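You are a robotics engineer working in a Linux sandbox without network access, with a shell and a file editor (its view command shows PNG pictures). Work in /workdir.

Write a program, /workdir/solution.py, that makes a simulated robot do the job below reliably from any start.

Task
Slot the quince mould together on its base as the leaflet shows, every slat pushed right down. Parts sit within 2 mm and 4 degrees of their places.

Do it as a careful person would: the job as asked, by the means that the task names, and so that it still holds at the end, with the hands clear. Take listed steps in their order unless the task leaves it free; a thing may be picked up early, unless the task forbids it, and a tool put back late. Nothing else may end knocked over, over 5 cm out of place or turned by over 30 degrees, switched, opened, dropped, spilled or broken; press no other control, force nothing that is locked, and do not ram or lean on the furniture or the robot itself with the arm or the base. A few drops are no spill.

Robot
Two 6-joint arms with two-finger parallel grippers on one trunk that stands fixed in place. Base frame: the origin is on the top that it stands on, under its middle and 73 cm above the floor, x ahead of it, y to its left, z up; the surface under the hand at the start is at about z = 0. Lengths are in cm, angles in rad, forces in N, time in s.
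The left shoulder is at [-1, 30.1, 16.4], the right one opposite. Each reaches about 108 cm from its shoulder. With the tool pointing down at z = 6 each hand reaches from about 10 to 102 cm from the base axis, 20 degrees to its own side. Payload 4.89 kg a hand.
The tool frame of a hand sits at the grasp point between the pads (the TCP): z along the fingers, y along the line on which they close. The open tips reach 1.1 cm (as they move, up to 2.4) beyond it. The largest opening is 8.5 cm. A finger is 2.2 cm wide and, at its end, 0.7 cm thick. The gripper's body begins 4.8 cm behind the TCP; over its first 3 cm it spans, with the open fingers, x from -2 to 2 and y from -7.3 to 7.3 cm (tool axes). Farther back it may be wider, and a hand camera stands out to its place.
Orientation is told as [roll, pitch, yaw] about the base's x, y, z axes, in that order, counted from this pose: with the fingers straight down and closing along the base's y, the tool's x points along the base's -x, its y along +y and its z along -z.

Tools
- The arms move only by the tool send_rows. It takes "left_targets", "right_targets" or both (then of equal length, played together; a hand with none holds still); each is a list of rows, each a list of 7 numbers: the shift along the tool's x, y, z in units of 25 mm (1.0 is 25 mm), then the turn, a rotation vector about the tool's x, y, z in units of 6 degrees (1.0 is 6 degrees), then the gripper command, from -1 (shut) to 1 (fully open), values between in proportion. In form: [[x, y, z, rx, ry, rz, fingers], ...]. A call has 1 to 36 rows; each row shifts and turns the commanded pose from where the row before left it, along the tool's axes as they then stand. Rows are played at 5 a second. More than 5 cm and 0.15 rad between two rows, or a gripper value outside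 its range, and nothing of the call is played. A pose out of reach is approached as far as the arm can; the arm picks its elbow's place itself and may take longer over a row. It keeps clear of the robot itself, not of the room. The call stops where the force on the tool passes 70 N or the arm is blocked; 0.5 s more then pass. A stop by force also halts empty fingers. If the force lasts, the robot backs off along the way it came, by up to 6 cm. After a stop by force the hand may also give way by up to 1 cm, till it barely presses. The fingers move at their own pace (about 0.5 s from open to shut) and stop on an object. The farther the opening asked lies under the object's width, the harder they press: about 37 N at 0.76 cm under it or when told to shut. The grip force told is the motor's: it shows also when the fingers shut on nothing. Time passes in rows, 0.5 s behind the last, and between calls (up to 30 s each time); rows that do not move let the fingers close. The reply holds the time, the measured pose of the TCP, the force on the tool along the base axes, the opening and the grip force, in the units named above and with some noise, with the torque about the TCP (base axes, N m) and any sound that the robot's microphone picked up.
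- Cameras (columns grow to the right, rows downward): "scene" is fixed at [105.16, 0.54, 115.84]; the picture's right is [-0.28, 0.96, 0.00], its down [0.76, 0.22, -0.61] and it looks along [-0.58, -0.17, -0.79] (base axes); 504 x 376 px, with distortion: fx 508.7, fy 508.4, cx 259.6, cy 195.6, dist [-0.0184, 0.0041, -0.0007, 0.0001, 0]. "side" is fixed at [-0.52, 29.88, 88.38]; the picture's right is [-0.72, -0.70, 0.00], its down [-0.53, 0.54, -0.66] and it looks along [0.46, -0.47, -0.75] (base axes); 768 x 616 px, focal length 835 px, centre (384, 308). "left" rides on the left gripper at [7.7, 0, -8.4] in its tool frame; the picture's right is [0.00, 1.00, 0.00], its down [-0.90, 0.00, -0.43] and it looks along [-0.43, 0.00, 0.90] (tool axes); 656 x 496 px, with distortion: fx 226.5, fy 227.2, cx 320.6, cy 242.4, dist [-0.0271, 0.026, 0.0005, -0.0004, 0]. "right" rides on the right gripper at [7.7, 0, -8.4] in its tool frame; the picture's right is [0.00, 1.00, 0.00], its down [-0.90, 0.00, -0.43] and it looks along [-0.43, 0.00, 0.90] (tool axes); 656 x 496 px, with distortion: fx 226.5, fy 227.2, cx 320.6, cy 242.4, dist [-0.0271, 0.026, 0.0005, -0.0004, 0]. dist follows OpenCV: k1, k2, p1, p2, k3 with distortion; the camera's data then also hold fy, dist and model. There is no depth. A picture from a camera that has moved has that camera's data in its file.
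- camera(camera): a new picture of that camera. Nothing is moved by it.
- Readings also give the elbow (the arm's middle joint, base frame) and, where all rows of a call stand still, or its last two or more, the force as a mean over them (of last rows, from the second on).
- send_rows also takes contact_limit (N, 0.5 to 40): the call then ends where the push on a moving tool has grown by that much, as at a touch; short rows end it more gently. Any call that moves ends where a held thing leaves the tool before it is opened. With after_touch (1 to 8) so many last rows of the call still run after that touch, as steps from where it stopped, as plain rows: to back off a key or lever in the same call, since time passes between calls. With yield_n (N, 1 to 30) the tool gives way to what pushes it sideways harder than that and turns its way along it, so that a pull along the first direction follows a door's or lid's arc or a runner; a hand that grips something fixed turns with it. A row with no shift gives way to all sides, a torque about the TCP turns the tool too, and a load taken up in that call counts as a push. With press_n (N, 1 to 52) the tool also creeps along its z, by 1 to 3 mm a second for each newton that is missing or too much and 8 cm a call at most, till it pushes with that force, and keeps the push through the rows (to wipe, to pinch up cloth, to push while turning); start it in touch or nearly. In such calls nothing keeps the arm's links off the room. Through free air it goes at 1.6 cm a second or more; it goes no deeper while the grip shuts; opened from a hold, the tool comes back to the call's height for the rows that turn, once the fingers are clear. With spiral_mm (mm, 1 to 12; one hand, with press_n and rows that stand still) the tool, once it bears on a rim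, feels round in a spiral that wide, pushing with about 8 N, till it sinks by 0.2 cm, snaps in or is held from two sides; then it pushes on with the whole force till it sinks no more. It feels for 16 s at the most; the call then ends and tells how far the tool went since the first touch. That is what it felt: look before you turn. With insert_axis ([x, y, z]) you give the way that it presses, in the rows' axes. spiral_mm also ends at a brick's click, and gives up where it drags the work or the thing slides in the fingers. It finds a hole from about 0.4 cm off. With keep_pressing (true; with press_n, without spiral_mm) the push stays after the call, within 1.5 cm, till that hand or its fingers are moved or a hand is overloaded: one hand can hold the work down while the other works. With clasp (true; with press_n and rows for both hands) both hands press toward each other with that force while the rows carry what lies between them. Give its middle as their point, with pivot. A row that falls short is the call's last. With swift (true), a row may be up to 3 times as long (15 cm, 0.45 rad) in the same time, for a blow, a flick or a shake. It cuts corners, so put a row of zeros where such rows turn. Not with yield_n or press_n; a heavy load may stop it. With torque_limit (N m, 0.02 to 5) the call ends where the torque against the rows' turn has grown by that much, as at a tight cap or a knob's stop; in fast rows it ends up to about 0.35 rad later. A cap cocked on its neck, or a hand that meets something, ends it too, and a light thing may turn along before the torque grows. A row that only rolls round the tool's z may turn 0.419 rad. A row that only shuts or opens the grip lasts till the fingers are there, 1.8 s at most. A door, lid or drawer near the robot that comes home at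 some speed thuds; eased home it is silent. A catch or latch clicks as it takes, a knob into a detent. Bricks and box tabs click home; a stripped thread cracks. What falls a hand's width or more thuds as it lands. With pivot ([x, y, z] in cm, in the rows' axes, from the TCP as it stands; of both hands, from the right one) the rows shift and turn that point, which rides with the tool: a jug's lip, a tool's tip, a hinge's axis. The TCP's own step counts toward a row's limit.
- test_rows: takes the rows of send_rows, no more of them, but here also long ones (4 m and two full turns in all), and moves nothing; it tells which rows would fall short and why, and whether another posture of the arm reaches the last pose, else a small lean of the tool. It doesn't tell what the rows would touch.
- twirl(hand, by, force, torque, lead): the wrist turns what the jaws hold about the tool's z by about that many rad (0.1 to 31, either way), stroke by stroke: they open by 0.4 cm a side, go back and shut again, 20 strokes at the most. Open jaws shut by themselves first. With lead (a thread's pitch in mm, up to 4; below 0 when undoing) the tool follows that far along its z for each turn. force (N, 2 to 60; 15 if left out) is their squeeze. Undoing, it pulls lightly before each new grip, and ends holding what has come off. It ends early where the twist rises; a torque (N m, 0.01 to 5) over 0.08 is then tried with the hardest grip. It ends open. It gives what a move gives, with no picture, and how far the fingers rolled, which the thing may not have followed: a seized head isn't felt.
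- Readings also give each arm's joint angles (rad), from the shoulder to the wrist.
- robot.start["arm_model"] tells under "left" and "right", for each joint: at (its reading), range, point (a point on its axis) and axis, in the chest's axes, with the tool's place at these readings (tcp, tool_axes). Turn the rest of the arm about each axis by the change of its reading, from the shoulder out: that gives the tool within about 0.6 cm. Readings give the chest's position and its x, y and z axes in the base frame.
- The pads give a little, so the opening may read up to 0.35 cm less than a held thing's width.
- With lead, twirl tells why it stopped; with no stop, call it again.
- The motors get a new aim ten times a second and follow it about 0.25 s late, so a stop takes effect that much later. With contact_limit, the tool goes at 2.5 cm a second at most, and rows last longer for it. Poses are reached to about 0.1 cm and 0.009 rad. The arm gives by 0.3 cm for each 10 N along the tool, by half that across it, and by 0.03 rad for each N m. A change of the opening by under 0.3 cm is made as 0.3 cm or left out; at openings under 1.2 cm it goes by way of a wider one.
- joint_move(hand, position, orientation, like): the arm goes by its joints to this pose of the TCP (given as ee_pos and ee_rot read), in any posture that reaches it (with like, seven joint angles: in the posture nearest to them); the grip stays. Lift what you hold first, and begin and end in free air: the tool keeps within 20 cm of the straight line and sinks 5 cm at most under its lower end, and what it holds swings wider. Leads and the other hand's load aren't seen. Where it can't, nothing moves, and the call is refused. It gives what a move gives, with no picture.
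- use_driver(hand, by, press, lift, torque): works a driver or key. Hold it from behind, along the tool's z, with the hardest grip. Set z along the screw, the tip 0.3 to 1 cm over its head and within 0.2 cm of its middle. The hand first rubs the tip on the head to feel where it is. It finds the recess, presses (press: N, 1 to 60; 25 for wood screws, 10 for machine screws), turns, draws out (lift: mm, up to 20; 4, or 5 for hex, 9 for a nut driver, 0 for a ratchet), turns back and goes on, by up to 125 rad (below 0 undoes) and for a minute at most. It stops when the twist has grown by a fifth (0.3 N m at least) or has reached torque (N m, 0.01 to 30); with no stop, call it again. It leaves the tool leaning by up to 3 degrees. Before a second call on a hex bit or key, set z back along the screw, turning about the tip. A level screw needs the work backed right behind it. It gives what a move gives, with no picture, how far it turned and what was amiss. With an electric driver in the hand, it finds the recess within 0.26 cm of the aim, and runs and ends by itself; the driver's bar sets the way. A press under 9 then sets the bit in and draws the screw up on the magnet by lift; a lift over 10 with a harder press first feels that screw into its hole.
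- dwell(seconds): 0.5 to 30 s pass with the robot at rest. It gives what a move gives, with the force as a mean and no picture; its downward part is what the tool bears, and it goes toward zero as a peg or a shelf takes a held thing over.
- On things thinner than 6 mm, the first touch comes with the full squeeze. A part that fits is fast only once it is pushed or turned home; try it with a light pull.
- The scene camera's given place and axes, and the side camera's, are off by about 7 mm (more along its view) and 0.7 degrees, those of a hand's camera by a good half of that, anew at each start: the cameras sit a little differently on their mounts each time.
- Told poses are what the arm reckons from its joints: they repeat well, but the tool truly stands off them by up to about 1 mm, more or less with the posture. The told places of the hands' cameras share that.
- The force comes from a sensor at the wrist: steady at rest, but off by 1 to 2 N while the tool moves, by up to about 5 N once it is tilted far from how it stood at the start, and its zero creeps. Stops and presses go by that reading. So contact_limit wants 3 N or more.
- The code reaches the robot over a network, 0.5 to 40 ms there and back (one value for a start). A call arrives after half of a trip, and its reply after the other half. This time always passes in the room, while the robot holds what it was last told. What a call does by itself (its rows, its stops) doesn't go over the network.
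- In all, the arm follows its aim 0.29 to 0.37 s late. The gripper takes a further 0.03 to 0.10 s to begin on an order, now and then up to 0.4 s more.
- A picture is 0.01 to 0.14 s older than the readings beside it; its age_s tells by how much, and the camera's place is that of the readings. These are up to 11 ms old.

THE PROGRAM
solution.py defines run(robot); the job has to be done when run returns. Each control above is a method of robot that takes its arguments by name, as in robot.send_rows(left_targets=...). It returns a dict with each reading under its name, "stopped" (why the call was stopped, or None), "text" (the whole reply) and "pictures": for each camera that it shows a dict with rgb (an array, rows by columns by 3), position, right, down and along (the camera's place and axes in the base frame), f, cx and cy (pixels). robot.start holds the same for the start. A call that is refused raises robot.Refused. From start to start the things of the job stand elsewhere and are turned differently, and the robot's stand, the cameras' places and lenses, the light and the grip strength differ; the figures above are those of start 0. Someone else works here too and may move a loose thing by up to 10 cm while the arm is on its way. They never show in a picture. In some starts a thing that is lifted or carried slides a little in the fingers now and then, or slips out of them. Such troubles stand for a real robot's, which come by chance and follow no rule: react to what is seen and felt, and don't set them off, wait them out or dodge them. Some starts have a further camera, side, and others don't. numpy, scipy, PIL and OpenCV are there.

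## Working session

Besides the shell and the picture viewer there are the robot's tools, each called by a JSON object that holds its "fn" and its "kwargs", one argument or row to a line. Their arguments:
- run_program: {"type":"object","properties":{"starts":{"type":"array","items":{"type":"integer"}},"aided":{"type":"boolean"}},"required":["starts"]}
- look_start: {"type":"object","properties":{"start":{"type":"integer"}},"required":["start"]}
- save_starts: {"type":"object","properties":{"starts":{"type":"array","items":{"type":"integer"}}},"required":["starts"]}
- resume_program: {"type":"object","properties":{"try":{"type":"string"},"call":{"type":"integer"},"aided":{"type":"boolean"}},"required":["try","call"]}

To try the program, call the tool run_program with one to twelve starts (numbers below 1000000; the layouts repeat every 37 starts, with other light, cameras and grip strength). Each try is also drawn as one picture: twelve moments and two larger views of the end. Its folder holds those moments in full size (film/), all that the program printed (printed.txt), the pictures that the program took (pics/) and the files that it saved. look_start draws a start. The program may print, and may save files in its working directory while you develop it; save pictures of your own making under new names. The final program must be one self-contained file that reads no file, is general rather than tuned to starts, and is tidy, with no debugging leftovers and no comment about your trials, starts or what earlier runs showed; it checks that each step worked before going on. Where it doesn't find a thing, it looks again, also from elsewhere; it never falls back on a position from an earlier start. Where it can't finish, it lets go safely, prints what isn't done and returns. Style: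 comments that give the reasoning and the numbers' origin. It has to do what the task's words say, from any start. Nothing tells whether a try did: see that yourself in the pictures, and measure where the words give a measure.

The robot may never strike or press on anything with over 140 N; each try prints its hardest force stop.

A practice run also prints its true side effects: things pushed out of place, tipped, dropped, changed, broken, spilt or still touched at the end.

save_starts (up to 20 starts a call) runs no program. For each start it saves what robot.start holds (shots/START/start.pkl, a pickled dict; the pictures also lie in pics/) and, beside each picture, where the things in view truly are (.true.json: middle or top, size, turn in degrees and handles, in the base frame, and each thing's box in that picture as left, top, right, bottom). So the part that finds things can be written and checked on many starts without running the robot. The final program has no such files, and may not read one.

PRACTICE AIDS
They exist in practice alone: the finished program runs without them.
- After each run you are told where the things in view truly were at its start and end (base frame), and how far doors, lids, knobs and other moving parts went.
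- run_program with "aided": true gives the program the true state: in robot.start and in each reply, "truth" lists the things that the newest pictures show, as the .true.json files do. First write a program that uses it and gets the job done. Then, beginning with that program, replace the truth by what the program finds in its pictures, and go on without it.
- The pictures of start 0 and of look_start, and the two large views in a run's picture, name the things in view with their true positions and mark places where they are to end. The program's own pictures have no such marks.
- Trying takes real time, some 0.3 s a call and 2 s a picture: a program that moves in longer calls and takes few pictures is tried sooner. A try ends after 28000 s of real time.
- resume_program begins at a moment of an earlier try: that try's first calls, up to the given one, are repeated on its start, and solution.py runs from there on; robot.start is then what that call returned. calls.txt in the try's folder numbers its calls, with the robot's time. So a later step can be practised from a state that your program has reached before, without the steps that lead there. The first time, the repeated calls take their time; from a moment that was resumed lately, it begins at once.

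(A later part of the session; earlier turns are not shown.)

```bash
cd /workdir && wc -l src/*.py && cat build.py && cat src/a_geom.py
```

```text
  477 src/a_geom.py
  195 src/b_scene.py
  231 src/c_find.py
  135 src/d_arm.py
  557 src/e_task.py
   77 src/z_debug.py
 1672 total
import sys,glob,re
final=len(sys.argv)>1 and sys.argv[1]=='final'
s=''.join(open(f).read() for f in sorted(glob.glob('/workdir/src/[a-z]_*.py')) if not(final and 'z_debug' in f))
if final: s=''.join(l for l in s.splitlines(True) if not l.rstrip().endswith('# DBG'))
else: open('/workdir/tmp/devsol.py','w').write(s)
if len(sys.argv)>1 and sys.argv[1]=='drop': s+='\nDROPS = lambda rng: %s\nSEED = %r\n'%(sys.argv[2],sys.argv[3] if len(sys.argv)>3 else '')
if len(sys.argv)>4 and sys.argv[1]=='drop': s+='ROWS = %s\n'%sys.argv[4]
if len(sys.argv)>1 and sys.argv[1]=='move': s+='\nMOVES = lambda rng: %s\nSEED = %r\n'%(sys.argv[2],sys.argv[3] if len(sys.argv)>3 else '')
compile(s,'solution.py','exec'); open('/workdir/solution.py','w').write(s)
"""Slot the quince mould together."""
from collections import namedtuple
from contextlib import suppress
from itertools import permutations, product

import cv2
import numpy as np
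from numpy.linalg import inv, norm
from scipy.ndimage import gaussian_filter1d
from scipy.optimize import least_squares
from scipy.spatial.transform import Rotation

BASE_TOP = 2.6
GROOVE_DEPTH = 0.7
MOULD_HEIGHT = 4.5
PLAY = 0.06
HOLDER_TOP = 1.8
HOLDER_FLOOR = 0.8
HOLDER_PITCH = 4.8
THICK, THIN = 1.0, 0.6
BEVEL = 0.2
NOTCH_PLAY = 0.045
NOTCH_DEPTH = 2.3
RAIL_PLACES = ((-5.6, THICK), (0.0, THIN), (5.6, THICK))
SLAT_PLACES = ((-9.3, THICK), (-3.1, THIN), (3.1, THIN), (9.3, THICK))

FLIP = np.diag([-1.0, 1.0, -1.0])
MOUNT = np.array([[0, 0.9023, 0.4311, -7.7],
                  [1, 0, 0, 0],
                  [0, 0.4311, -0.9023, 8.4],
                  [0, 0, 0, 1]])
MAX_OPENING = 8.5
TIP = 2.4
SCATTER = np.repeat([0.08, 0.006], 3)
CARRY_Z = 14.5
SEARCH_Z = 17.0
SURVEY_Z = 30.0
DITHER = (0, 0, 0.05, -0.05, 0.1, -0.1)
SEATED = (0.25, 0.22, 0.35)
LEANING = (0.25, 1.25, 0.35)
PROUD = (0.25, 0.25, 1.5)
MEETING = (28.0, 0.0, 25.0)
WOOD = 0.2
SHARP, WIDE = 0.8, 1.5
PLAIN = 0.3
CELL = 0.33


class Trouble(Exception):
    """A step has failed in a way that the program cannot mend."""


class Setback(Exception):
    """A step has failed, and is worth another try."""


def pose(shift=(0, 0, 0), turn=(0, 0, 0)):
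    T = np.eye(4)
    T[:3, :3] = Rotation.from_rotvec(turn).as_matrix()
    T[:3, 3] = shift
    return T


def at(x=0.0, y=0.0, z=0.0, yaw=0.0):
    return pose((x, y, z), (0, 0, yaw))


def rolled(angle):
    return pose(turn=(angle, 0, 0))


def pitched(angle):
    return pose(turn=(0, angle, 0))


def apply(T, points):
    return np.asarray(points, float) @ T[:3, :3].T + T[:3, 3]


def apply_all(poses, points, shift=True):
    return np.einsum("nij,mj->nmi", poses[:, :3, :3], points) + shift * poses[:, None, :3, 3]


def twist(T):
    return np.r_[T[:3, 3], Rotation.from_matrix(T[:3, :3]).as_rotvec()]


def yaw_of(T):
    return np.arctan2(T[1, 0], T[0, 0])


def wrap(angle, period=2 * np.pi):
    return (angle + period / 2) % period - period / 2


def levelled(T, z=None):
    return at(T[0, 3], T[1, 3], T[2, 3] if z is None else z, yaw_of(T))


def facing(T, yaw=0.0):
    """T or T turned half round, whichever points nearer to the given yaw."""
    return T if abs(wrap(yaw_of(T) - yaw)) <= np.pi / 2 else T @ at(yaw=np.pi)


def aslant(T, angle):
    """T turned by that angle about its z, to the side that is easier on the wrist."""
    return T @ at(yaw=-np.copysign(angle, yaw_of(T)))


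# ------------------------------------------------------------------ boxes: (pose, half size)
def box(x, y, z):
    """The box that spans these three ranges."""
    low, high = np.transpose([x, y, z])
    return pose((low + high) / 2), np.abs(high - low) / 2


def carried(T, boxes):
    return [(T @ Q, half) for Q, half in boxes]


def tip_reach(opening):
    """The fingers swing on links 5.72 long, so their tips reach 2.4 beyond the TCP when shut and 1.1 when open."""
    return np.sqrt(5.72 ** 2 - (opening / 2 - 0.55) ** 2) - 3.28


def gripper(opening):
    """Fingers, knuckles and body in the hand's frame, as the hand's own camera shows them."""
    y, z = opening / 2, -tip_reach(opening)
    fingers = [box((-wide, wide), (s * y, s * (y + thick)), (z + low, z + high)) for s in (-1, 1)
               for wide, thick, low, high in ((1.15, 0.9, 0, 1), (1.15, 1.45, 1, 4.2), (1.9, 3.2, 4.2, 6.2))]
    span = 6.1 + 0.15 * opening
    return fingers + [box((-2, 2), (-span, span), (4.6, 8.2)), box((-3.4, 3.4), (-3.8, 3.8), (6.1, 12.7))]


def whole_hand(opening):
    """The gripper with its camera and the wrist."""
    return gripper(opening) + [box((-10, 0), (-3, 3), (6.8, 12)), box((-6, 6), (-6, 6), (14, 30))]


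def clearance(poses, boxes, obstacles):
    """For each pose, the least gap between the boxes that it carries and the obstacles; not above 0 if they meet."""
    gaps = np.full(len(poses), np.inf)
    for (T, own), (Q, other) in product(boxes, obstacles):
        relative = inv(Q) @ poses @ T
        R = relative[:, :3, :3]
        # Two boxes that don't meet are parted along an axis of one of them, or across one axis of each.
        mine = R.transpose(0, 2, 1)
        crossed = np.cross(mine[:, :, None], np.eye(3)).reshape(-1, 9, 3)
        crossed = crossed + (1e-9, 0, 0)
        axes = np.hstack([mine, np.broadcast_to(np.eye(3), R.shape), crossed / norm(crossed, axis=2, keepdims=True)])
        apart = np.abs(axes @ relative[:, :3, 3:])[..., 0] - np.abs(axes @ R) @ own - np.abs(axes) @ other
        gaps = np.minimum(gaps, apart.max(1))
    return gaps


def free_path(eye, rays, boxes, margin):
    """How far each unit ray from eye gets before it meets one of the boxes."""
    distance = np.full(len(rays), 1e3)
    for T, half in boxes:
        start, ray = apply(inv(T), eye), rays @ T[:3, :3] + 1e-12
        a, b = (-half - margin - start) / ray, (half + margin - start) / ray
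        enter, leave = np.minimum(a, b).max(1), np.maximum(a, b).min(1)
        distance = np.where((enter < leave) & (leave > 0), np.minimum(distance, enter), distance)
    return distance


# ------------------------------------------------------------------ edge models
ANY, DARKER, LINE, RIM = range(4)


def edge(a, b, out, kind, step=0.3, trim=0.2):
    a, b = np.array(a, float), np.array(b, float)
    length = norm(b - a)
    along = (b - a) / length
    s = np.linspace(trim, length - trim, max(3, int(length / step)))
    return np.hstack([a + s[:, None] * along, np.tile(np.r_[along, out, kind], (len(s), 1))])


def rectangle(y, hx, hy, kind, inward=False):
    k = -1 if inward else 1
    sides = []
    for s in (-1, 1):
        sides.append(edge((-hx, y + s * hy, 0), (hx, y + s * hy, 0), (0, s * k, 0), kind))
        sides.append(edge((s * hx, y - hy, 0), (s * hx, y + hy, 0), (s * k, 0, 0), kind, step=0.2))
    return np.vstack(sides)


def flowers():
    petal, arc = np.meshgrid(np.arange(6) * np.pi / 3, np.linspace(-1.5, 1.5, 7))
    ray = lambda a: np.stack([np.cos(a), np.sin(a), 0 * a], -1).reshape(-1, 3)
    out = ray(petal + arc)
    ring = np.hstack([0.98 * ray(petal) + 0.445 * out, np.cross((0, 0, 1), out), out,
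                      np.full((len(out), 1), LINE)])
    return np.vstack([ring + np.r_[x, y, np.zeros(8)] for x in (-6.125, 0, 6.125) for y in (-2.71, 2.71)])


def moved(edges, T):
    R = T[:3, :3]
    return np.hstack([apply(T, edges[:, :3]), edges[:, 3:6] @ R.T, edges[:, 6:9] @ R.T, edges[:, 9:]])


class Part:
    """A rail or a slat. Its frame is in the middle of its top edge, x along it and z up."""

    def __init__(self, name, is_rail, thickness, holder, slot, place):
        self.name, self.is_rail, self.thickness, self.holder = name, is_rail, thickness, holder
        self.length, self.height = (23.0, 5.2) if is_rail else (15.0, 4.5)
        self.slot = at(y=slot * HOLDER_PITCH, z=HOLDER_FLOOR - HOLDER_TOP + self.height)
        self.place = place
        # The usual grasp: deep, and on a slat 2.4 off its middle so that the fingers go between the rails.
        self.hold = at(0, 0, 0.7) if is_rail else at(-2.4, 0, 0.5)
        self.where = "holder"  # then "hand", "base", or "loose" if it is anywhere else
        self.grasp = None  # its pose in the hand's frame
        self.width = thickness  # what the fingers span in that grasp
        self.ready = True  # whether it can be set in from that grasp
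        self.sure = False  # whether it is known to sit in the fingers as grasp says
        self.score = 0.0  # how well that grasp fitted the picture when it was last known
        self.misses = 0  # failed tries to set it in from that grasp
        self.lean = np.eye(4)  # how it stands off upright in its slot or groove
        self.seen = None  # its pose when it was last seen loose
        self.near = None  # where to begin that search
        cuts = [-self.length / 2]
        for x, width in SLAT_PLACES if is_rail else RAIL_PLACES:
            cuts += [x - width / 2 - NOTCH_PLAY, x + width / 2 + NOTCH_PLAY]
        cuts.append(self.length / 2)
        corners = np.array([(x, 0, z) for a, b in zip(cuts[::2], cuts[1::2]) for x, z in (
            (a, -NOTCH_DEPTH), (a, -BEVEL), (a + BEVEL, 0), (b - BEVEL, 0), (b, -BEVEL), (b, -NOTCH_DEPTH))])
        corners[[0, -1], 2] = -self.height
        # Clockwise round the face; a slat is a rail's shape turned over.
        self.corners = corners if is_rail else corners * (-1, 1, -1) - (0, 0, self.height)
        self.sides = list(zip(self.corners, np.roll(self.corners, -1, axis=0)))

    def lose(self, near):
        self.where, self.lean, self.seen, self.near = "loose", np.eye(4), None, near[:2, 3].copy()

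    def within(self, T, seat, tolerance):
        """Whether at T its top is that near to the seat (along, across and up), out to its last notches."""
        ends = np.array([[-1, 0, 0], [1, 0, 0]]) * (SLAT_PLACES if self.is_rail else RAIL_PLACES)[-1][0]
        off = apply(inv(facing(seat, yaw_of(T))) @ T, ends) - ends
        return T[2, 2] > 0.9 and (np.abs(off) < tolerance).all()

    def box(self, T):
        return T @ at(z=-self.height / 2), np.array([self.length, self.thickness, self.height]) / 2

    def outline(self):
        """The edges round both faces, and for each the normals of the two sides on which it can be seen."""
        edges, normals = [], []
        for a, b in self.sides:
            if norm(b - a) > 0.5:
                out = np.cross(b - a, (0, 1, 0)) / norm(b - a)
                outer = abs(a[2] - b[2]) > 3 or max(abs((a + b)[2] + self.height) - self.height, -1) > -0.01
                for face in np.array([(0, -1, 0), (0, 1, 0)]):
                    edges.append(edge(a + face * self.thickness / 2, b + face * self.thickness / 2, out, ANY, step=0.45))
                    normals += [(face, out if outer else face)] * len(edges[-1])
        return np.vstack(edges), np.array(normals)

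    def top_edges(self, eye):
        """The top's long edges, and those edges across the thickness that show from the point eye."""
        half = np.array([0, self.thickness / 2, 0])
        edges = [edge(a + s * half, b + s * half, s * half, ANY, trim=0.1)
                 for a, b in self.sides if a[2] == b[2] == 0 for s in (-1, 1)]
        face = self.corners[:, ::2].astype(np.float32)
        sight = (eye - self.corners)[:, ::2]
        sight /= norm(sight, axis=1, keepdims=True)
        taken = []
        for k in np.argsort(np.abs(self.corners[:, 2] + BEVEL)):
            corner = self.corners[k]
            clear = all(cv2.pointPolygonTest(face, tuple(corner[::2] + d * sight[k]), False) < 0
                        for d in (0.05, 0.3, 0.6, 1.2, 2.0))
            if clear and corner[2] > -3 and all(norm(sight[k] - other) > 0.014 for other in taken):
                taken.append(sight[k])
                edges.append(edge(corner - half, corner + half, (1, 0, 0), ANY, step=0.12, trim=0.13))
        return np.vstack(edges)


class Board:
    """The base or a holder: a flat block with grooves. Its frame is in the middle of its top."""

    def __init__(self, name, half, top):
        self.name, self.half, self.top = name, half, top
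        self.pose = None

    def box(self):
        return self.pose @ at(z=-self.top / 2), np.array([*self.half, self.top / 2])


# ------------------------------------------------------------------ pictures
def direction(d):
    """Which of 8 directions, 22.5 degrees apart, a line along d in a picture has."""
    return np.round(np.arctan2(d[..., 1], d[..., 0]) * 8 / np.pi).astype(int) % 8


class View:
    """One picture with its camera."""

    def __init__(self, picture, eye_error, opening):
        self.rgb = picture["rgb"].astype(np.float32)
        self.told = np.eye(4)
        axes = np.stack([picture["right"], picture["down"], picture["along"]], 1)
        self.told[:3, :3] = Rotation.from_matrix(axes).as_matrix()
        self.told[:3, 3] = picture["position"]
        self.calibrated = eye_error is not None
        self.camera = self.told @ eye_error if self.calibrated else self.told
        self.hand = self.told @ inv(MOUNT)
        self.focal = np.array([picture["f"], picture.get("fy", picture["f"])])
        self.centre = np.array([picture["cx"], picture["cy"]])
        self.dist = picture.get("dist", np.zeros(5))
        self.maps = {}
        self.boxes = carried(self.hand, gripper(opening))

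    @property
    def eye(self):
        return self.camera[:3, 3]

    def project(self, points):
        q = (points - self.eye) @ self.camera[:3, :3]
        depth = np.maximum(q[..., 2], 1e-3)
        x, y = q[..., 0] / depth, q[..., 1] / depth
        r = x * x + y * y
        k1, k2, p1, p2, k3 = self.dist
        gain = 1 + np.minimum(r, 4) * (k1 + np.minimum(r, 4) * (k2 + np.minimum(r, 4) * k3))
        bent = np.stack([x * gain + 2 * p1 * x * y + p2 * (r + 2 * x * x),
                         y * gain + p1 * (r + 2 * y * y) + 2 * p2 * x * y], -1)
        return np.clip(bent * self.focal + self.centre, -1e4, 1e4)

    def frames(self, points):
        uv = self.project(points)
        return ((uv > 2) & (uv < np.array(self.rgb.shape[1::-1]) - 3)).all(1)

    def sees(self, points, boxes=(), margin=0.1):
        distance = norm(points - self.eye, axis=1)
        free = free_path(self.eye, (points - self.eye) / distance[:, None], self.boxes + list(boxes), margin)
        return self.frames(points) & (distance < free + 0.4 + 2 * margin)

    def sample(self, uv, image=None):
        uv, image = uv.astype(np.float32), self.rgb if image is None else image
        return cv2.remap(image, uv[..., 0], uv[..., 1], cv2.INTER_LINEAR, borderMode=cv2.BORDER_REPLICATE)

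    def find_edges(self, edges, reach):
        """Search across each model edge point, reach pixels either way."""
        uv = self.project(edges[:, :3])
        along = self.project(edges[:, :3] + 0.01 * edges[:, 3:6]) - uv
        along /= norm(along, axis=1, keepdims=True) + 1e-12
        across = np.stack([-along[:, 1], along[:, 0]], 1)
        outward = self.project(edges[:, :3] + 0.01 * edges[:, 6:9]) - uv
        across *= np.sign(np.sum(across * outward, 1, keepdims=True))
        step, pad = 0.25, 8
        s = step * np.arange(-round(reach / step) - pad, round(reach / step) + pad + 1)
        line = uv[:, None] + s[:, None] * across[:, None]
        colour = sum(self.sample(line + k * along[:, None]) for k in (-0.8, 0, 0.8)) / 3
        slope = gaussian_filter1d(colour, 0.6 / step, axis=1, order=1) / step
        bend = gaussian_filter1d(colour.mean(2), 0.6 / step, axis=1, order=2) / step ** 2
        change = norm(slope, axis=2) / np.sqrt(3)
        rim = np.maximum(2 * (slope[..., 1] - slope[..., 0]), 0.5 * change)
        strength = np.choose(edges[:, 9:].astype(int), [change, -slope.mean(2), bend, rim])
        strength = strength / (colour.mean(2) + 25)
        a, b, c = strength[:, pad - 1:-pad - 1], strength[:, pad:-pad], strength[:, pad + 1:-pad + 1]
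        peaks = np.where((b >= a) & (b > c), b, 0) * (1 - 0.5 * (s[pad:-pad] / reach) ** 2)
        pick = np.arange(len(uv)), peaks.argmax(1)
        a, b, c = a[pick], b[pick], c[pick]
        found = (peaks[pick] > 0) & (b > 0.025)
        offset = s[pick[1] + pad] + step * np.where(found, (a - c) / (2 * (a - 2 * b + c) - 1e-9), 0)
        return uv + offset[:, None] * across, across, found

    def edge_maps(self, blur):
        """For each of 8 directions, how close every pixel is to an edge that runs that way (0 to 1)."""
        if blur not in self.maps:
            smooth = cv2.GaussianBlur(self.rgb, (0, 0), 0.8)
            gy, gx = np.gradient(smooth, axis=(0, 1))
            tensor = ((gx + 1j * gy) ** 2).mean(2)
            strength = (np.sqrt(np.abs(tensor)) / (smooth.mean(2) + 25)).astype(np.float32)
            normal = np.angle(tensor) / 2
            v, u = np.indices(strength.shape, np.float32)
            crest = np.clip((strength - 0.01) / 0.025, 0, 1)
            for s in (-1, 1):
                crest *= strength >= cv2.remap(strength, u + s * np.cos(normal), v + s * np.sin(normal), cv2.INTER_LINEAR)
            lines = [crest * (np.abs(wrap(normal - np.pi / 2 - k * np.pi / 8, np.pi)) < 0.33) for k in range(8)]
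            self.maps[blur] = np.minimum(1, [cv2.GaussianBlur(m, (0, 0), blur) * blur * 2.5 for m in lines])
        return self.maps[blur]

    def cells(self, points, along):
        """Where edges at these points (arrays of any shape) fall in the edge maps, and whether inside them."""
        uv = self.project(points)
        k = direction(self.project(points + 0.05 * along) - uv)
        pixel = np.round(uv).astype(int)
        nearest = np.clip(pixel, 0, np.array(self.rgb.shape[1::-1]) - 1)
        return k, nearest, (nearest == pixel).all(-1)

    def support(self, edges, blur):
        """How well the picture bears out these edges, which lie within it."""
        k, pixel, _ = self.cells(edges[:, :3], edges[:, 3:6])
        return self.edge_maps(blur)[k, pixel[:, 1], pixel[:, 0]]

    def redness(self):
        """Log of red over green, counted from the cloth: paper has about 0.13, and wood over 0.28."""
        smooth = cv2.GaussianBlur(self.rgb, (0, 0), 1) + 8
        ratio = np.log(smooth[..., 0] / smooth[..., 1])
        return ratio - np.percentile(ratio, 8)

    def rays(self, uv):
        """The unit directions, in the base frame, in which these pixels look."""
        flat = cv2.undistortPoints((uv - self.centre)[:, None] / self.focal, np.eye(3), np.array(self.dist))[:, 0]
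        rays = np.c_[flat, np.ones(len(flat))] @ self.camera[:3, :3].T
        return rays / norm(rays, axis=1, keepdims=True)

    def plan(self, z):
        """The picture redrawn on the plane at height z: grid points, their redness, and which are in sight."""
        reach = 1.3 * (self.eye[2] - z)
        xs, ys = (np.arange(c - reach, c + reach, CELL) for c in self.eye[:2])
        grid = np.stack(np.meshgrid(xs, ys, [z]), -1)[:, :, 0]
        seen = self.sees(grid.reshape(-1, 3), margin=0.3).reshape(grid.shape[:2])
        return grid, self.sample(self.project(grid), self.redness()), seen

    def wood_blocks(self, half, z, count=5):
        """The likeliest poses of a wooden rectangle of that size on the cloth."""
        grid, redness, seen = self.plan(z)
        wood = np.where(seen, np.clip((redness - WOOD) / 0.08, -1, 1), 0).astype(np.float32)
        n = int((np.hypot(*half) + 3) / CELL)
        u, v = np.meshgrid(*[np.arange(-n, n + 1) * CELL] * 2)
        best, best_yaw = np.full(wood.shape, -9.0), np.zeros(wood.shape)
        for yaw in np.radians(np.arange(-90, 90, 2.5)):
            c, s = np.cos(yaw), np.sin(yaw)
            out = np.maximum(np.abs(c * u + s * v) - half[0], np.abs(c * v - s * u) - half[1])
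            inner, band, ring = out < 0, (out < 0) & (out > -1.5), (out >= 0) & (out < 1.5)
            kernel = inner / inner.sum() + band / band.sum() - ring / ring.sum()
            score = cv2.filter2D(wood, -1, kernel.astype(np.float32), borderType=cv2.BORDER_CONSTANT)
            best_yaw[score > best] = yaw
            best = np.maximum(best, score)
        poses = []
        for _ in range(count):
            k = np.unravel_index(best.argmax(), best.shape)
            if best[k] < 1.2:
                break
            poses.append(at(*grid[k][:2], z, best_yaw[k]))
            best[norm(grid - grid[k], axis=2) < 2.5] = -9
        return poses



Fit = namedtuple("Fit", "pose share count")


def fit(views, model, start, spread, reaches=(6, 3, 1.5, 1.5)):
    """The pose near start that lays a thing's edges on those in the pictures.

    model(view, pose) gives the edges in sight; spread is how far each of the six coordinates may be
    expected to be off. Also told: how many edge points were found within 0.8 px, and their share.
    The share is the lower of that of the lengthwise and of the other edges, since a model that is
    shifted along the grooves still fits all lengthwise ones.
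    """
    spread = np.maximum(np.asarray(spread, float), 1e-5)
    x = np.zeros(6)

    def placed(x):
        return start @ pose(x[:3], x[3:])

    def miss(x):
        return np.concatenate([np.sum((view.project(apply(placed(x), edges[:, :3])) - target) * across, 1)
                               for view, edges, target, across, _ in matches])

    for reach in reaches:
        sighted = [(view, model(view, placed(x))) for view in views]
        matches = [(view, edges, *view.find_edges(moved(edges, placed(x)), reach))
                   for view, edges in sighted if len(edges) >= 15]
        if not matches:
            return Fit(start, 0.0, 0)
        found = np.concatenate([match[4] for match in matches])
        for _ in range(4):
            r = miss(x)
            J = np.stack([(miss(x + 1e-4 * e) - r) / 1e-4 for e in np.eye(6)], 1)
            w = found / (1 + (r / (0.25 * reach)) ** 2)
            x = x - np.linalg.solve(J.T @ (J * w[:, None]) + np.diag(spread ** -2.0),
                                    J.T @ (w * r) + x / spread ** 2)
    good = found & (np.abs(miss(x)) < 0.8)
    lengthwise = np.concatenate([np.abs(match[1][:, 3]) > 0.7 for match in matches])
    share = min((good[kind].sum() + 2 * good.mean()) / (kind.sum() + 2) for kind in (lengthwise, ~lengthwise))
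    return Fit(placed(x), share, int(good.sum()))
```

```bash
cd /workdir && cat src/b_scene.py
```

```text
# ------------------------------------------------------------------ what is known of the table
class Scene:
    """The boards and parts, and where the pictures last showed them."""

    def __init__(self):
        self.base = Board("base", (13.0, 8.5), BASE_TOP)
        rail_holder = Board("rail holder", (12.7, 7.2), HOLDER_TOP)
        slat_holder = Board("slat holder", (8.7, 9.6), HOLDER_TOP)
        self.boards = [self.base, rail_holder, slat_holder]
        # In the leaflet's order: the rails, the two thin slats, the two end slats.
        self.rails = [Part(name, True, RAIL_PLACES[k][1], rail_holder, k - 1, at(0, RAIL_PLACES[k][0], MOULD_HEIGHT))
                      for name, k in (("middle rail", 1), ("first side rail", 0), ("second side rail", 2))]
        self.slats = [Part(name, False, SLAT_PLACES[k][1], slat_holder, 1.5 - k,
                           at(SLAT_PLACES[k][0], 0, MOULD_HEIGHT, np.pi / 2))
                      for name, k in (("first thin slat", 1), ("second thin slat", 2),
                                      ("first end slat", 0), ("second end slat", 3))]
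        self.parts = self.rails + self.slats
        self.leaflet = []

    def standing_on(self, board):
        """The parts that stand in the board, with their poses in its frame."""
        if board is self.base:
            return [(p, p.place) for p in self.parts if p.where == "base"]
        return [(p, p.slot) for p in self.parts if p.where == "holder" and p.holder is board]

    def todo(self):
        return [part for part in self.parts if part.where != "base"]

    def rails_locked(self):
        return any(slat.where == "base" for slat in self.slats)

    def shift_rail(self, rail, x):
        """A rail sits at x along its groove. The slats' places follow the mean of the three rails."""
        for slat in self.slats:
            slat.place[0, 3] += (x - rail.place[0, 3]) / len(self.rails)
        rail.place[0, 3] = x

    def poses(self, without=None):
        """The parts on the table whose poses are known, with these."""
        poses = [(p, board.pose @ T @ p.lean) for board in self.boards if board.pose is not None
                 for p, T in self.standing_on(board)]
        poses += [(p, p.seen) for p in self.parts if p.where == "loose" and p.seen is not None]
        return [(p, T) for p, T in poses if p is not without]

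    def boxes(self, without=None):
        """All that is known to stand on the table."""
        boards = [board.box() for board in self.boards if board.pose is not None]
        return self.leaflet + boards + [p.box(T) for p, T in self.poses(without)]

    def edges(self, view, without=None):
        """Points, close together, on all edges of known things that this view may show."""
        edges = [moved(p.outline()[0], T) for p, T in self.poses(without)]
        for board in self.boards:
            if board.pose is not None:
                edges.append(moved(self.board_model(board)(view, board.pose), board.pose))
                edges.append(moved(rectangle(0, *board.half, ANY), board.pose @ at(z=-board.top)))
        edges = np.vstack(edges)
        edges = edges[view.sees(edges[:, :3], self.boxes(without), margin=0)]
        return np.vstack([edges + np.c_[s * edges[:, 3:6], np.zeros((len(edges), 7))] for s in (-0.15, 0, 0.15)])

    def spot_leaflet(self, views):
        """The leaflet faces the robot and leans back by 0.35 rad. Its foot is the nearest paper beyond the base."""
        paper = []
        for view in views:
            grid, redness, seen = view.plan(0)
            patches = seen & (np.abs(redness - 0.13) < 0.05)
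            paper.append(grid[cv2.erode(patches.astype(np.uint8), np.ones((9, 3))) > 0])
        paper = np.vstack(paper)
        paper = paper[(paper[:, 0] > self.base.pose[0, 3] + 6) & (np.abs(paper[:, 1] - self.base.pose[1, 3]) < 35)]
        if len(paper) > 200:
            foot = np.percentile(paper[:, 0], 1)
            right, left = np.percentile(paper[paper[:, 0] < foot + 2, 1], (1, 99))
            self.leaflet = [(at(foot - 1.2, (left + right) / 2) @ pitched(0.35) @ at(10, 0, 13), np.array([10, (left - right) / 2 + 3, 16]))]
            log("leaflet", foot, right, left)  # DBG

    def board_model(self, board):
        """Only empty grooves show a rim, and the flowers are lost in shade once slats surround them."""
        standing = self.standing_on(board)
        if board is self.base:
            empty = [(p, p.place) for p in self.rails if p.where != "base"]
        else:
            empty = [(p, p.slot) for p in self.parts if p.holder is board and p.where != "holder"]
        marks = [rectangle(0, *board.half, RIM)]
        marks += [rectangle(T[1, 3], p.length / 2 + PLAY, p.thickness / 2 + PLAY, DARKER, inward=True) for p, T in empty]
        if board is self.base and all(p.is_rail for p, _ in standing):
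            marks.append(flowers())

        def model(view, T):
            tops = [moved(p.top_edges(apply(inv(T @ Q), view.eye)), Q) for p, Q in standing if board is not self.base]
            edges = np.vstack(marks + tops)
            return edges[view.sees(apply(T, edges[:, :3]), [p.box(T @ Q) for p, Q in standing])]
        return model

    def spot(self, views, board, search=False):
        """The board's pose in these views, or None. It is looked for where it was, with search also elsewhere."""
        model, view = self.board_model(board), views[0]
        # Boards lie flat, but an uncalibrated camera makes them seem a little off the table.
        spread = [1, 1, 0.1, 0.004, 0.004, 0.1] if view.calibrated else [1, 1, 0.4, 0.015, 0.015, 0.1]

        def fits():
            if board.pose is not None:
                yield fit(views, model, board.pose, spread, (3, 2, 1.5, 1.5))
                yield fit(views, model, board.pose, spread, (10, 6, 3, 1.5, 1.5))
            if search:
                starts = [facing(T, 0 if board.pose is None else yaw_of(board.pose))
                          for T in view.wood_blocks(board.half, board.top)]
                starts = [levelled(fit(views, model, T, spread, (12, 8, 5)).pose, board.top) for T in starts]
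                yield from sorted((fit(views, model, T, spread) for T in starts), key=lambda f: -f.share)

        best = Fit(None, 0.62 if board is self.base else 0.55, 0)
        for found in fits():
            log(" spot", view.no, board.name, fmt(found.pose), round(found.share, 2), found.count)  # DBG
            if found.share > best.share and found.count > 80:
                best = found
            if best.share > 0.85:
                break
        if best.pose is not None:
            board.pose = levelled(best.pose, board.top)
        return best.pose

    def top_model(self, part, others=()):
        def model(view, T):
            edges = part.top_edges(apply(inv(T), view.eye))
            return edges[view.sees(apply(T, edges[:, :3]), others, margin=0)]
        return model

    def stands_at(self, views, part, T):
        """Fit of a part that should stand at T. In its groove it may lean by up to 0.18 rad either way."""
        foot = at(z=-part.height)
        model = self.top_model(part, self.boxes(without=part))
        fits = [fit(views, model, T @ foot @ rolled(lean) @ inv(foot), [0.1, 0.15, 0.2, 0, 0.02, 0.01], (4, 2, 1.5))
                for lean in (0, -0.06, 0.06, -0.12, 0.12, -0.18, 0.18)]
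        return max(fits, key=lambda f: f.share + 0.15 * (f is fits[0]))

    def review(self, views):
        """After a fall: note anew how the boards lie, and how the parts that stand in them lean."""
        self.spot_leaflet(views)
        for board in self.boards:
            self.spot(views, board)
            for part, T in self.standing_on(board):
                found = self.stands_at(views, part, board.pose @ T)
                part.lean = inv(board.pose @ T) @ found.pose if found.share > 0.4 else np.eye(4)


class InHand:
    """A held part in a picture of that hand's camera, which looks along its top and between the fingers."""

    def __init__(self, view, part):
        self.view, self.part = view, part
        end, side = part.length / 2, part.thickness / 2
        self.beyond = np.vstack([edge((s * (end + 0.2), y, 0), (s * (end + 1.2), y, 0), (0, y / side, 0), ANY)
                                 for s in (-1, 1) for y in (-side, side)])

    def in_sight(self, T, edges):
        """The edges that are neither between the pads nor behind the gripper's body, whose rim is at x = -2, z = 5.3."""
        points, to_hand = apply(T, edges[:, :3]), inv(self.view.hand)
        (x, _, z), eye = apply(to_hand, points).T, apply(to_hand, self.view.eye)
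        clear = (z - eye[2]) * (-2 - eye[0]) < (x - eye[0]) * (5.3 - eye[2])
        return edges[self.view.frames(points) & clear & (np.abs(x) > 1.5)]

    def model(self, view, T):
        return self.in_sight(T, self.part.top_edges(apply(inv(T), view.eye)))

    def score(self, T, blur):
        """How well the picture bears the pose out, 0 to 1: half by the long edges, half by those across them.

        What is out of sight counts as plain wood does. At a true end, unlike at a shadow's, the long edges stop.
        """
        edges = self.model(self.view, T)
        across = np.abs(edges[:, 4]) > 0.5
        found = self.view.support(moved(edges, T), blur) - PLAIN
        nearness = norm(apply(T, edges[:, :3]) - self.view.eye, axis=1) ** -2
        long = np.average(found[~across], weights=nearness[~across])
        cross = found[across].sum() / max(across.sum(), 2 * self.part.thickness // 0.12)
        going_on = self.view.support(moved(self.in_sight(T, self.beyond), T), blur) - PLAIN
        return PLAIN + (long + cross - going_on.clip(0).sum() / len(self.beyond)) / 2

    def near(self, T):
        """The score and the grasp of the best fit within about 1 mm of T."""
        T = fit([self.view], self.model, T, (0.1, 0.05, 0.05, 0, 0.005, 0.005), (3, 1.5, 1.5)).pose
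        return self.score(T, SHARP), inv(self.view.hand) @ T

    def along(self, T):
        """The same for a part whose place along its length may be up to 3 cm off T. A step is about a pixel."""
        shifts = np.arange(-3, 3, 0.03)
        rough = np.array([self.score(T @ at(x), WIDE) for x in shifts])
        found = []
        for _ in range(4):
            x = shifts[rough.argmax()]
            rough[np.abs(shifts - x) < 0.15] = 0
            found.append(self.near(T @ at(x)))
        self.all = found  # DBG
        return max(found, key=lambda option: option[0])
```

```bash
cd /workdir && cat src/c_find.py src/d_arm.py
```

```text
# ------------------------------------------------------------------ finding a part that has fallen
class Search:
    """Finds a part in any pose, from several views.

    Straight edges that the known things don't explain are placed in space from pairs of views. The part
    is laid along each such line, rolled round it and slid along it, and the best poses are refined.
    """

    def __init__(self, scene, views, part):
        self.views, self.part, self.boards = views, part, scene.boards
        self.boxes = scene.boxes(without=part)
        self.edges, self.normals = part.outline()
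        self.worth = [self.weigh(view, scene.edges(view, without=part)) for view in views]
        self.depth = [self.sight(view) for view in views]

    @staticmethod
    def weigh(view, known_edges):
        """What an edge of the part is worth at each pixel, for two blurs and 8 directions.

        That is 0.7 on a sharp edge, -0.3 on plain wood, -1 away from wood and 0 on a known thing's edge.
        """
        k, pixel, _ = view.cells(known_edges[:, :3], known_edges[:, 3:6])
        known = np.zeros((8, *view.rgb.shape[:2]), np.uint8)
        for dk in (-1, 0, 1):
            known[(k + dk) % 8, pixel[:, 1], pixel[:, 0]] = 1
        new = np.array([cv2.dilate(m, np.ones((3, 3))) == 0 for m in known])
        wood = cv2.dilate(view.redness(), np.ones((7, 7))) > WOOD
        return {blur: np.where(wood, new * (view.edge_maps(blur) - PLAIN), -1) for blur in (SHARP, WIDE)}

    def sight(self, view):
        """How far each pixel sees before it meets the hand or a known thing."""
        v, u = np.indices(view.rgb.shape[:2])
        pixels = np.stack([u, v], -1)[::2, ::2]
        rays = view.rays(pixels.reshape(-1, 2) + 0.5)
        depth = np.minimum(free_path(view.eye, rays, self.boxes, 0), free_path(view.eye, rays, view.boxes, 0.3))
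        return depth.reshape(pixels.shape[:2])[v // 2, u // 2] + 0.4

    def evidence(self, points, along, blur):
        """The worth of edges at these points in each view. One seen end on, or hidden, tells nothing."""
        found = []
        for view, worth, depth in zip(self.views, self.worth, self.depth):
            k, pixel, inside = view.cells(points, along)
            u, v = pixel[..., 0], pixel[..., 1]
            distance = norm(points - view.eye, axis=-1)
            broadside = 1 - (np.sum((points - view.eye) * along, -1) / distance) ** 2
            found.append(worth[blur][k, v, u] * broadside * (inside & (distance < depth[v, u])))
        return np.array(found)

    def lines(self, count):
        """The end points of the likeliest new straight edges in space."""
        rays = []
        for view, worth in zip(self.views, self.worth):
            grey = (70 * np.log1p(view.rgb[..., 1] / 8)).astype(np.uint8)
            ends = cv2.createLineSegmentDetector(cv2.LSD_REFINE_STD, 0.8, 0.6, 1.0).detect(grey)[0].reshape(-1, 2, 2)
            ends = np.clip(ends, 0, np.array(grey.shape[::-1]) - 1)
            d = ends[:, 1] - ends[:, 0]
            u, v = np.linspace(ends[:, 0], ends[:, 1], 12).round().astype(int).transpose(2, 0, 1)
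            ends = ends[(norm(d, axis=1) > 18) & (worth[SHARP][direction(d), v, u].mean(0) > 0)]
            rays.append(view.rays(ends.reshape(-1, 2)).reshape(-1, 2, 3))
        lines = []
        for (a, own), (b, others) in permutations(zip(self.views, rays), 2):
            planes = np.cross(others[:, 0], others[:, 1])
            depth = (planes @ (b.eye - a.eye))[:, None, None] / (np.einsum("mk,nek->mne", planes, own) + 1e-9)
            ends = (a.eye + depth[..., None] * own).reshape(-1, 2, 3)
            length = norm(ends[:, 1] - ends[:, 0], axis=1)
            lines.append(ends[(np.abs(ends[..., 2] - 6.3) < 6.5).all(1) & (length > 2.5) & (length < self.part.length + 1)])
        lines = np.vstack(lines)
        span = lines[:, 1] - lines[:, 0]
        length = norm(span, axis=1)
        score = self.evidence(np.linspace(lines[:, 0], lines[:, 1], 12), span / length[:, None], SHARP).mean((0, 1))
        score *= np.sqrt(length)
        best = []
        while len(best) < count and score.max(initial=0) > 0:
            k = score.argmax()
            best.append(lines[k])
            near = norm(np.cross(lines - lines[k, 0], span[k] / length[k]), axis=2) < 0.25
            score[near.all(1)] = 0
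        return best

    def scores(self, poses, blur, chosen=slice(None)):
        """The mean evidence for the part's edges. Those across it count double, since grain runs lengthwise."""
        edges, normals = self.edges[chosen], self.normals[chosen]
        points = apply_all(poses, edges[:, :3])
        found = self.evidence(points, apply_all(poses, edges[:, 3:6], False), blur)
        for view, seen in zip(self.views, found):
            eyes = apply_all(inv(poses), view.eye[None])[:, 0]
            seen *= (np.einsum("nk,msk->nms", eyes, normals) > np.einsum("mk,msk->ms", edges[:, :3], normals)).any(2)
        weight = np.where(np.abs(edges[:, 3]) > 0.5, 1, 2)
        # No part lies below the table's or a board's top, but for an upright one in a groove.
        ground = np.max([board.top * (np.abs(apply(inv(board.pose), points)[..., :2]) < np.subtract(board.half, 0.3)).all(2)
                         for board in self.boards], 0)
        sunk = (ground - points[..., 2]).max(1) - np.where(np.abs(poses[:, 2, 2]) > 0.9, 1.2, 0.4)
        return found.mean(0) @ weight / weight.sum() - 0.1 * np.maximum(sunk, 0)

    def along_line(self, line):
        """Likely poses in which one of the part's four long edges lies on the line."""
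        part, length = self.part, norm(line[1] - line[0])
        frame = pose(line.mean(0), Rotation.align_vectors([line[1] - line[0]], [(1, 0, 0)])[0].as_rotvec())
        rolls = np.array([rolled(a) for a in np.arange(0, 2 * np.pi, 0.07)])
        poses = np.vstack([frame @ rolls @ at(0, s * part.thickness / 2, z) for s in (-1, 1) for z in (0, part.height)])
        beside = (np.abs(self.edges[:, 3]) > 0.5) & (np.abs(self.edges[:, 0]) < length / 2)
        rough = self.scores(poses, SHARP, np.flatnonzero(beside)[::3 if length > 8 else 1])
        room = (part.length - length + 3) / 2
        slides = np.array([at(s) for s in np.arange(-room, room, 0.3)])
        found = []
        for _ in range(round(2 * length)):
            k = rough.argmax()
            rough[max(k - 1, 0):k + 2] = -2
            slid = poses[k] @ slides
            found.append(slid[self.scores(slid, WIDE, slice(0, None, 3)).argmax()])
        return found

    def model(self, view, T):
        eye = apply(inv(T), view.eye)
        edges = self.edges[(np.einsum("mk,msk->ms", eye - self.edges[:, :3], self.normals) > 0).any(1)]
        return edges[view.sees(apply(T, edges[:, :3]), self.boxes, margin=0)]

    def best(self, guesses):
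        """The part's likeliest pose and its score."""
        poses = np.array([*guesses, *(T for line in self.lines(100) for T in self.along_line(line))])
        rough = self.scores(poses, WIDE)
        tops = apply_all(poses, np.array([(0, 0, 0), (0, 0, -self.part.height)]))
        starts = list(guesses)
        for _ in range(20):
            starts.append(poses[rough.argmax()])
            rough[(norm(tops - tops[rough.argmax()], axis=2) < 0.3).all(1)] = -2
        poses = np.array([fit(self.views, self.model, T, [0.5, 0.5, 0.5, 0.2, 0.1, 0.1], (4, 2.5, 1.5)).pose for T in starts])
        scores = self.scores(poses, SHARP)
        self.all = poses, scores  # DBG
        return poses[scores.argmax()], scores.max()


# ------------------------------------------------------------------ ways to take up a loose part
Hold = namedtuple("Hold", "grasp width roll ready cost")


def holds(part):
    """All grasps to choose from: by the faces from either long edge, and by the long edges from either face.

    The pads sit between the notches. The cost grows for a shallow or slanting grip, and by about
    1 for each time that the part must change hands before it can be set in.
    """
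    usual = -part.hold[0, 3]
    places = (0, -6.2, 6.2, -7.3, 7.3) if part.is_rail else (usual, -usual, 3.6, -3.6)
    found = []
    for x, roll, pitch in product(places, (0, 1, -1, 2), (0, 0.3, -0.3, 0.7, -0.7)):
        if roll % 2:
            width, across = part.height, part.thickness
            depths = across + np.array([1.3, 0.6, 0.1, -0.05, -0.2])
        else:
            width, across = part.thickness, part.height
            depths = part.hold[2, 3] + TIP - np.array([0, 0.7, 1.4])
        ready = roll == 0 and abs(x) == usual and abs(pitch) < 0.5
        if x * pitch < 0 and not ready:
            continue  # It would lean into the other hand's way.
        if ready:
            cost = 0.4 * (x != usual)
        else:
            cost = 1 if roll % 2 and x != 0 else 2.5
            cost += 0.4 * (not part.is_rail and x > 0) + 0.03 * abs(x)
        for depth in depths:
            hand = at(x, 0, -part.height / 2) @ rolled(roll * np.pi / 2) @ at(z=across / 2 - depth)
            hand = hand @ pitched(pitch) @ at(z=tip_reach(width))
            found.append(Hold(inv(hand), width, roll, ready, cost + 1.5 * abs(pitch) + 0.4 * (depths[0] - depth)))
    return found


def free_holds(part, T, obstacles):
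    """The grasps of the part at T that come from within 50 degrees of above and touch nothing else.

    Each comes with the part's pose as it counts it (its two ends are alike) and the opening to come in with.
    """
    found = []
    for Q, roll in product((T, T @ at(yaw=np.pi)), (0, 1, -1, 2)):
        options = [hold for hold in holds(part) if hold.roll == roll and (Q @ inv(hold.grasp))[2, 2] > 0.64]
        if not options:
            continue
        hands, width = np.array([Q @ inv(hold.grasp) for hold in options]), options[0].width
        free = clearance(hands, whole_hand(width), obstacles) > 0
        for margin in (0.9, 0.35):
            hand = whole_hand(width + 2 * margin)
            fits = free & np.all([clearance(hands @ at(z=back), hand, obstacles + [part.box(T)]) > 0 for back in (0, 4)], 0)
            found += [(hold._replace(cost=hold.cost + 3 * (1 - H[2, 2]) + 0.9 - margin), Q, width + 2 * margin)
                      for hold, H, ok in zip(options, hands, fits) if ok]
            free &= ~fits
    return found


def drags(part, T, obstacles):
    """Ways to slide the part at T into the open with the shut fingertips: cost, the hand's pose on it, shift."""
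    middle, half = part.box(T)
    up = np.argmax(np.abs(middle[2, :3]))
    top = middle[:3, 3] + middle[:3, up] * half[up] * np.sign(middle[2, up])
    found = []
    for heading, distance in product(yaw_of(T) + np.arange(4) * np.pi / 2, (2.5, 5, 7, 9.5)):
        shift = distance * np.array([np.cos(heading), np.sin(heading), 0])
        way = np.array([pose(k * shift) for k in np.linspace(0, 1, 6)])
        # It touches things already, so what counts is that it goes no deeper into any of them.
        gaps = [np.minimum(clearance(way, [(middle, half)], [thing]), 0) for thing in obstacles]
        if any(gap.min() < gap[0] - 0.2 for gap in gaps):
            continue
        cost = min([hold.cost for hold, _, _ in free_holds(part, way[-1] @ T, obstacles)], default=6) + 0.15 * distance
        for yaw in wrap(yaw_of(T) + np.array([0, np.pi / 2]), np.pi):
            hand = at(*top, yaw) @ at(z=TIP)
            if (clearance(way @ at(z=0.3) @ hand, whole_hand(0), obstacles) > 0.1).all():
                found.append((cost + 0.1 * abs(yaw), hand, shift))
    return found


def meetings(part, giver_sign):
    """Ways to pass the held part on: cost, its pose, and the taker's grasp with the part's pose as that counts it.

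    The hands meet in a V, each leaning to its own arm's side, one on the part's faces and one on its edges.
    """
    found = []
    for hold, ends, swing in product(holds(part), (np.eye(4), at(yaw=np.pi)), (0, 0.3, -0.3)):
        giver, taker = inv(part.grasp), ends @ inv(hold.grasp)
        if hold.width == part.width or abs(taker[0, 2]) > 0.5:
            continue
        up, left = giver[:3, 2] + taker[:3, 2], giver_sign * (giver[:3, 2] - taker[:3, 2])
        T = np.eye(4)
        T[:3, :3] = [axis / norm(axis) for axis in (np.cross(left, up), left, up)]
        T = at(*MEETING, swing) @ T @ at(z=part.height / 2)
        turned = sum(abs(yaw_of(T @ hand)) for hand in (giver, taker))
        found.append((hold.cost + 0.2 * turned, T, hold, T @ ends))
    hand = carried(inv(part.grasp), whole_hand(part.width + 2))
    takers = np.array([inv(T) @ Q @ inv(hold.grasp) for _, T, hold, Q in found])
    free = clearance(takers, whole_hand(found[0][2].width + 3), hand) > 0.5
    return [way for way, ok in zip(found, free) if ok]


# ------------------------------------------------------------------ the arms
class Arm:
    """One arm. Rows add to the commanded pose, so that pose is tracked here as aim."""

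    def __init__(self, robot, side):
        self.robot, self.side = robot, side
        self.sign = 1 if side == "left" else -1
        self.reply = robot.start
        self.opening = MAX_OPENING
        self.bias = np.zeros(3)
        self.eye_error = None
        self.aim = self.measured()
        self.held = None
        x, y = robot.start["arm_model"][side]["point"][0][:2]
        self.foot = box((x - 8, x + 8), (y - 8, y + 8), (0, 24))
        # Stretched out sideways, the upper arm stands upright and out of the other hand's way.
        # The way there leads round the leaflet, through the gate.
        self.rest = at(52, 52 * self.sign, SURVEY_Z)
        self.gate = at(32, 46 * self.sign, SURVEY_Z)

    @property
    def parked(self):
        return norm(self.aim[:3, 3] - self.rest[:3, 3]) < 2

    def read(self, name):
        return np.array(self.reply[f"{self.side}_{name}"], float)

    def measured(self):
        T = np.eye(4)
        T[:3, :3] = Rotation.from_euler("xyz", self.read("ee_rot")).as_matrix()
        T[:3, 3] = self.read("ee_pos") + self.bias
        return T

    def rows(self, goals, step, turn):
        rows = []
        for start, goal in zip([self.aim, *goals], goals):
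            shift, spin = goal[:3, 3] - start[:3, 3], twist(inv(start) @ goal)[3:]
            n = max(1, int(np.ceil(max(norm(shift) / step, norm(spin) / turn))))
            for k in range(n):
                R = start[:3, :3] @ Rotation.from_rotvec(spin * k / n).as_matrix()
                rows.append([*FLIP @ R.T @ shift / n / 2.5, *FLIP @ spin / n / np.radians(6)])
        return rows

    def targets(self, rows):
        return {f"{self.side}_targets": [[*map(float, row), 2 * self.opening / MAX_OPENING - 1] for row in rows]}

    def reaches(self, goals):
        try:
            text = self.robot.test_rows(**self.targets(self.rows(goals, 10, 0.4)))["text"]
        except self.robot.Refused:
            return False
        if "short" in text: log("  no reach", self.side, fmt(goals[-1]), text[text.find("(row"):][:70])  # DBG
        return "short" not in text

    def move(self, *goals, opening=None, step=4.0, turn=0.13, rest=0, **limits):
        """Go through the goals in straight lines, then stand for rest rows. False if it didn't get there."""
        if opening is not None:
            self.opening = min(opening, MAX_OPENING)
        rows = self.rows(goals, step, turn) + [np.zeros(6)] * rest
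        self.aim = goals[-1].copy() if goals else self.aim
        for k in range(0, len(rows), 36):
            self.reply = self.robot.send_rows(**self.targets(rows[k:k + 36]), **limits)
            note(self)  # DBG
            if self.reply["stopped"] or "out of reach" in self.reply["text"]:
                self.aim = self.measured()
                self.check_hold()
                return False
        self.check_hold()
        return True

    def check_hold(self):
        """Shut fingers read zero; on the thinnest part they read 0.6."""
        if self.held is not None and self.read("grip_width") < 0.25:
            part, self.held = self.held, None
            part.lose(self.aim)
            raise Setback(f"the {part.name} slipped out of the fingers")

    def go(self, *goals, **how):
        if not self.move(*goals, **how):
            raise Setback(f"the {self.side} arm was held up")

    def rise(self, z, **how):
        if self.aim[2, 3] < z:
            self.move(at(z=z - self.aim[2, 3]) @ self.aim, **how)

    def route(self, goal, z):
        """Up to height z, across, and down to the goal. The wrist can't turn through the far side."""
        def over(T):
            return at(z=max(0.0, z - T[2, 3])) @ T

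        start = self.gate if self.parked else over(self.aim)
        stops = [start, over(goal), goal]
        if abs(yaw_of(goal) - yaw_of(start)) > 3:
            stops.insert(1, at(*(start[:3, 3] + stops[1][:3, 3]) / 2, (yaw_of(goal) + yaw_of(start)) / 2))
        return [T for T, before in zip(stops, [self.aim, *stops]) if T is goal or not np.allclose(T, before)]

    def travel(self, goal, z=CARRY_Z, **how):
        self.go(*self.route(goal, z), rest=1, **how)

    def park(self):
        if not self.parked:
            self.go(*self.route(self.gate, CARRY_Z + 6), self.rest)

    def set_fingers(self, opening):
        self.move(opening=opening, rest=3)
        return float(self.read("grip_width"))

    def force(self):
        """The force on the hand as a mean at rest, where it is good to 0.5 N."""
        self.move(rest=3)
        return self.read("wrist_force")

    def bear_down(self, force, depth):
        """Sink in steps of 1.5 mm, each worth 5 N at most, till the hand pushes that hard. False if it never does."""
        free = self.force()[2]
        for _ in range(int(depth / 0.15)):
            self.go(at(z=-0.15) @ self.aim, rest=3)
            if self.read("wrist_force")[2] - free > force:
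                return True
        return False

    def look(self, free=True):
        """A picture from the hand's camera. Its told pose is finer than the tool's, so it trims the aim."""
        reply = self.robot.camera(camera=self.side)
        truth(self, reply)  # DBG
        view = View(reply["pictures"][self.side], self.eye_error, float(self.read("grip_width")))
        view.no = shot(self, reply["pictures"][self.side])  # DBG
        self.bias += 0.5 * (view.hand[:3, 3] - self.measured()[:3, 3])
        if free:
            error = twist(inv(self.aim) @ view.hand)
            error -= 0.75 * np.clip(error, -SCATTER, SCATTER)
            self.aim = self.aim @ pose(error[:3], error[3:])
        return view
```

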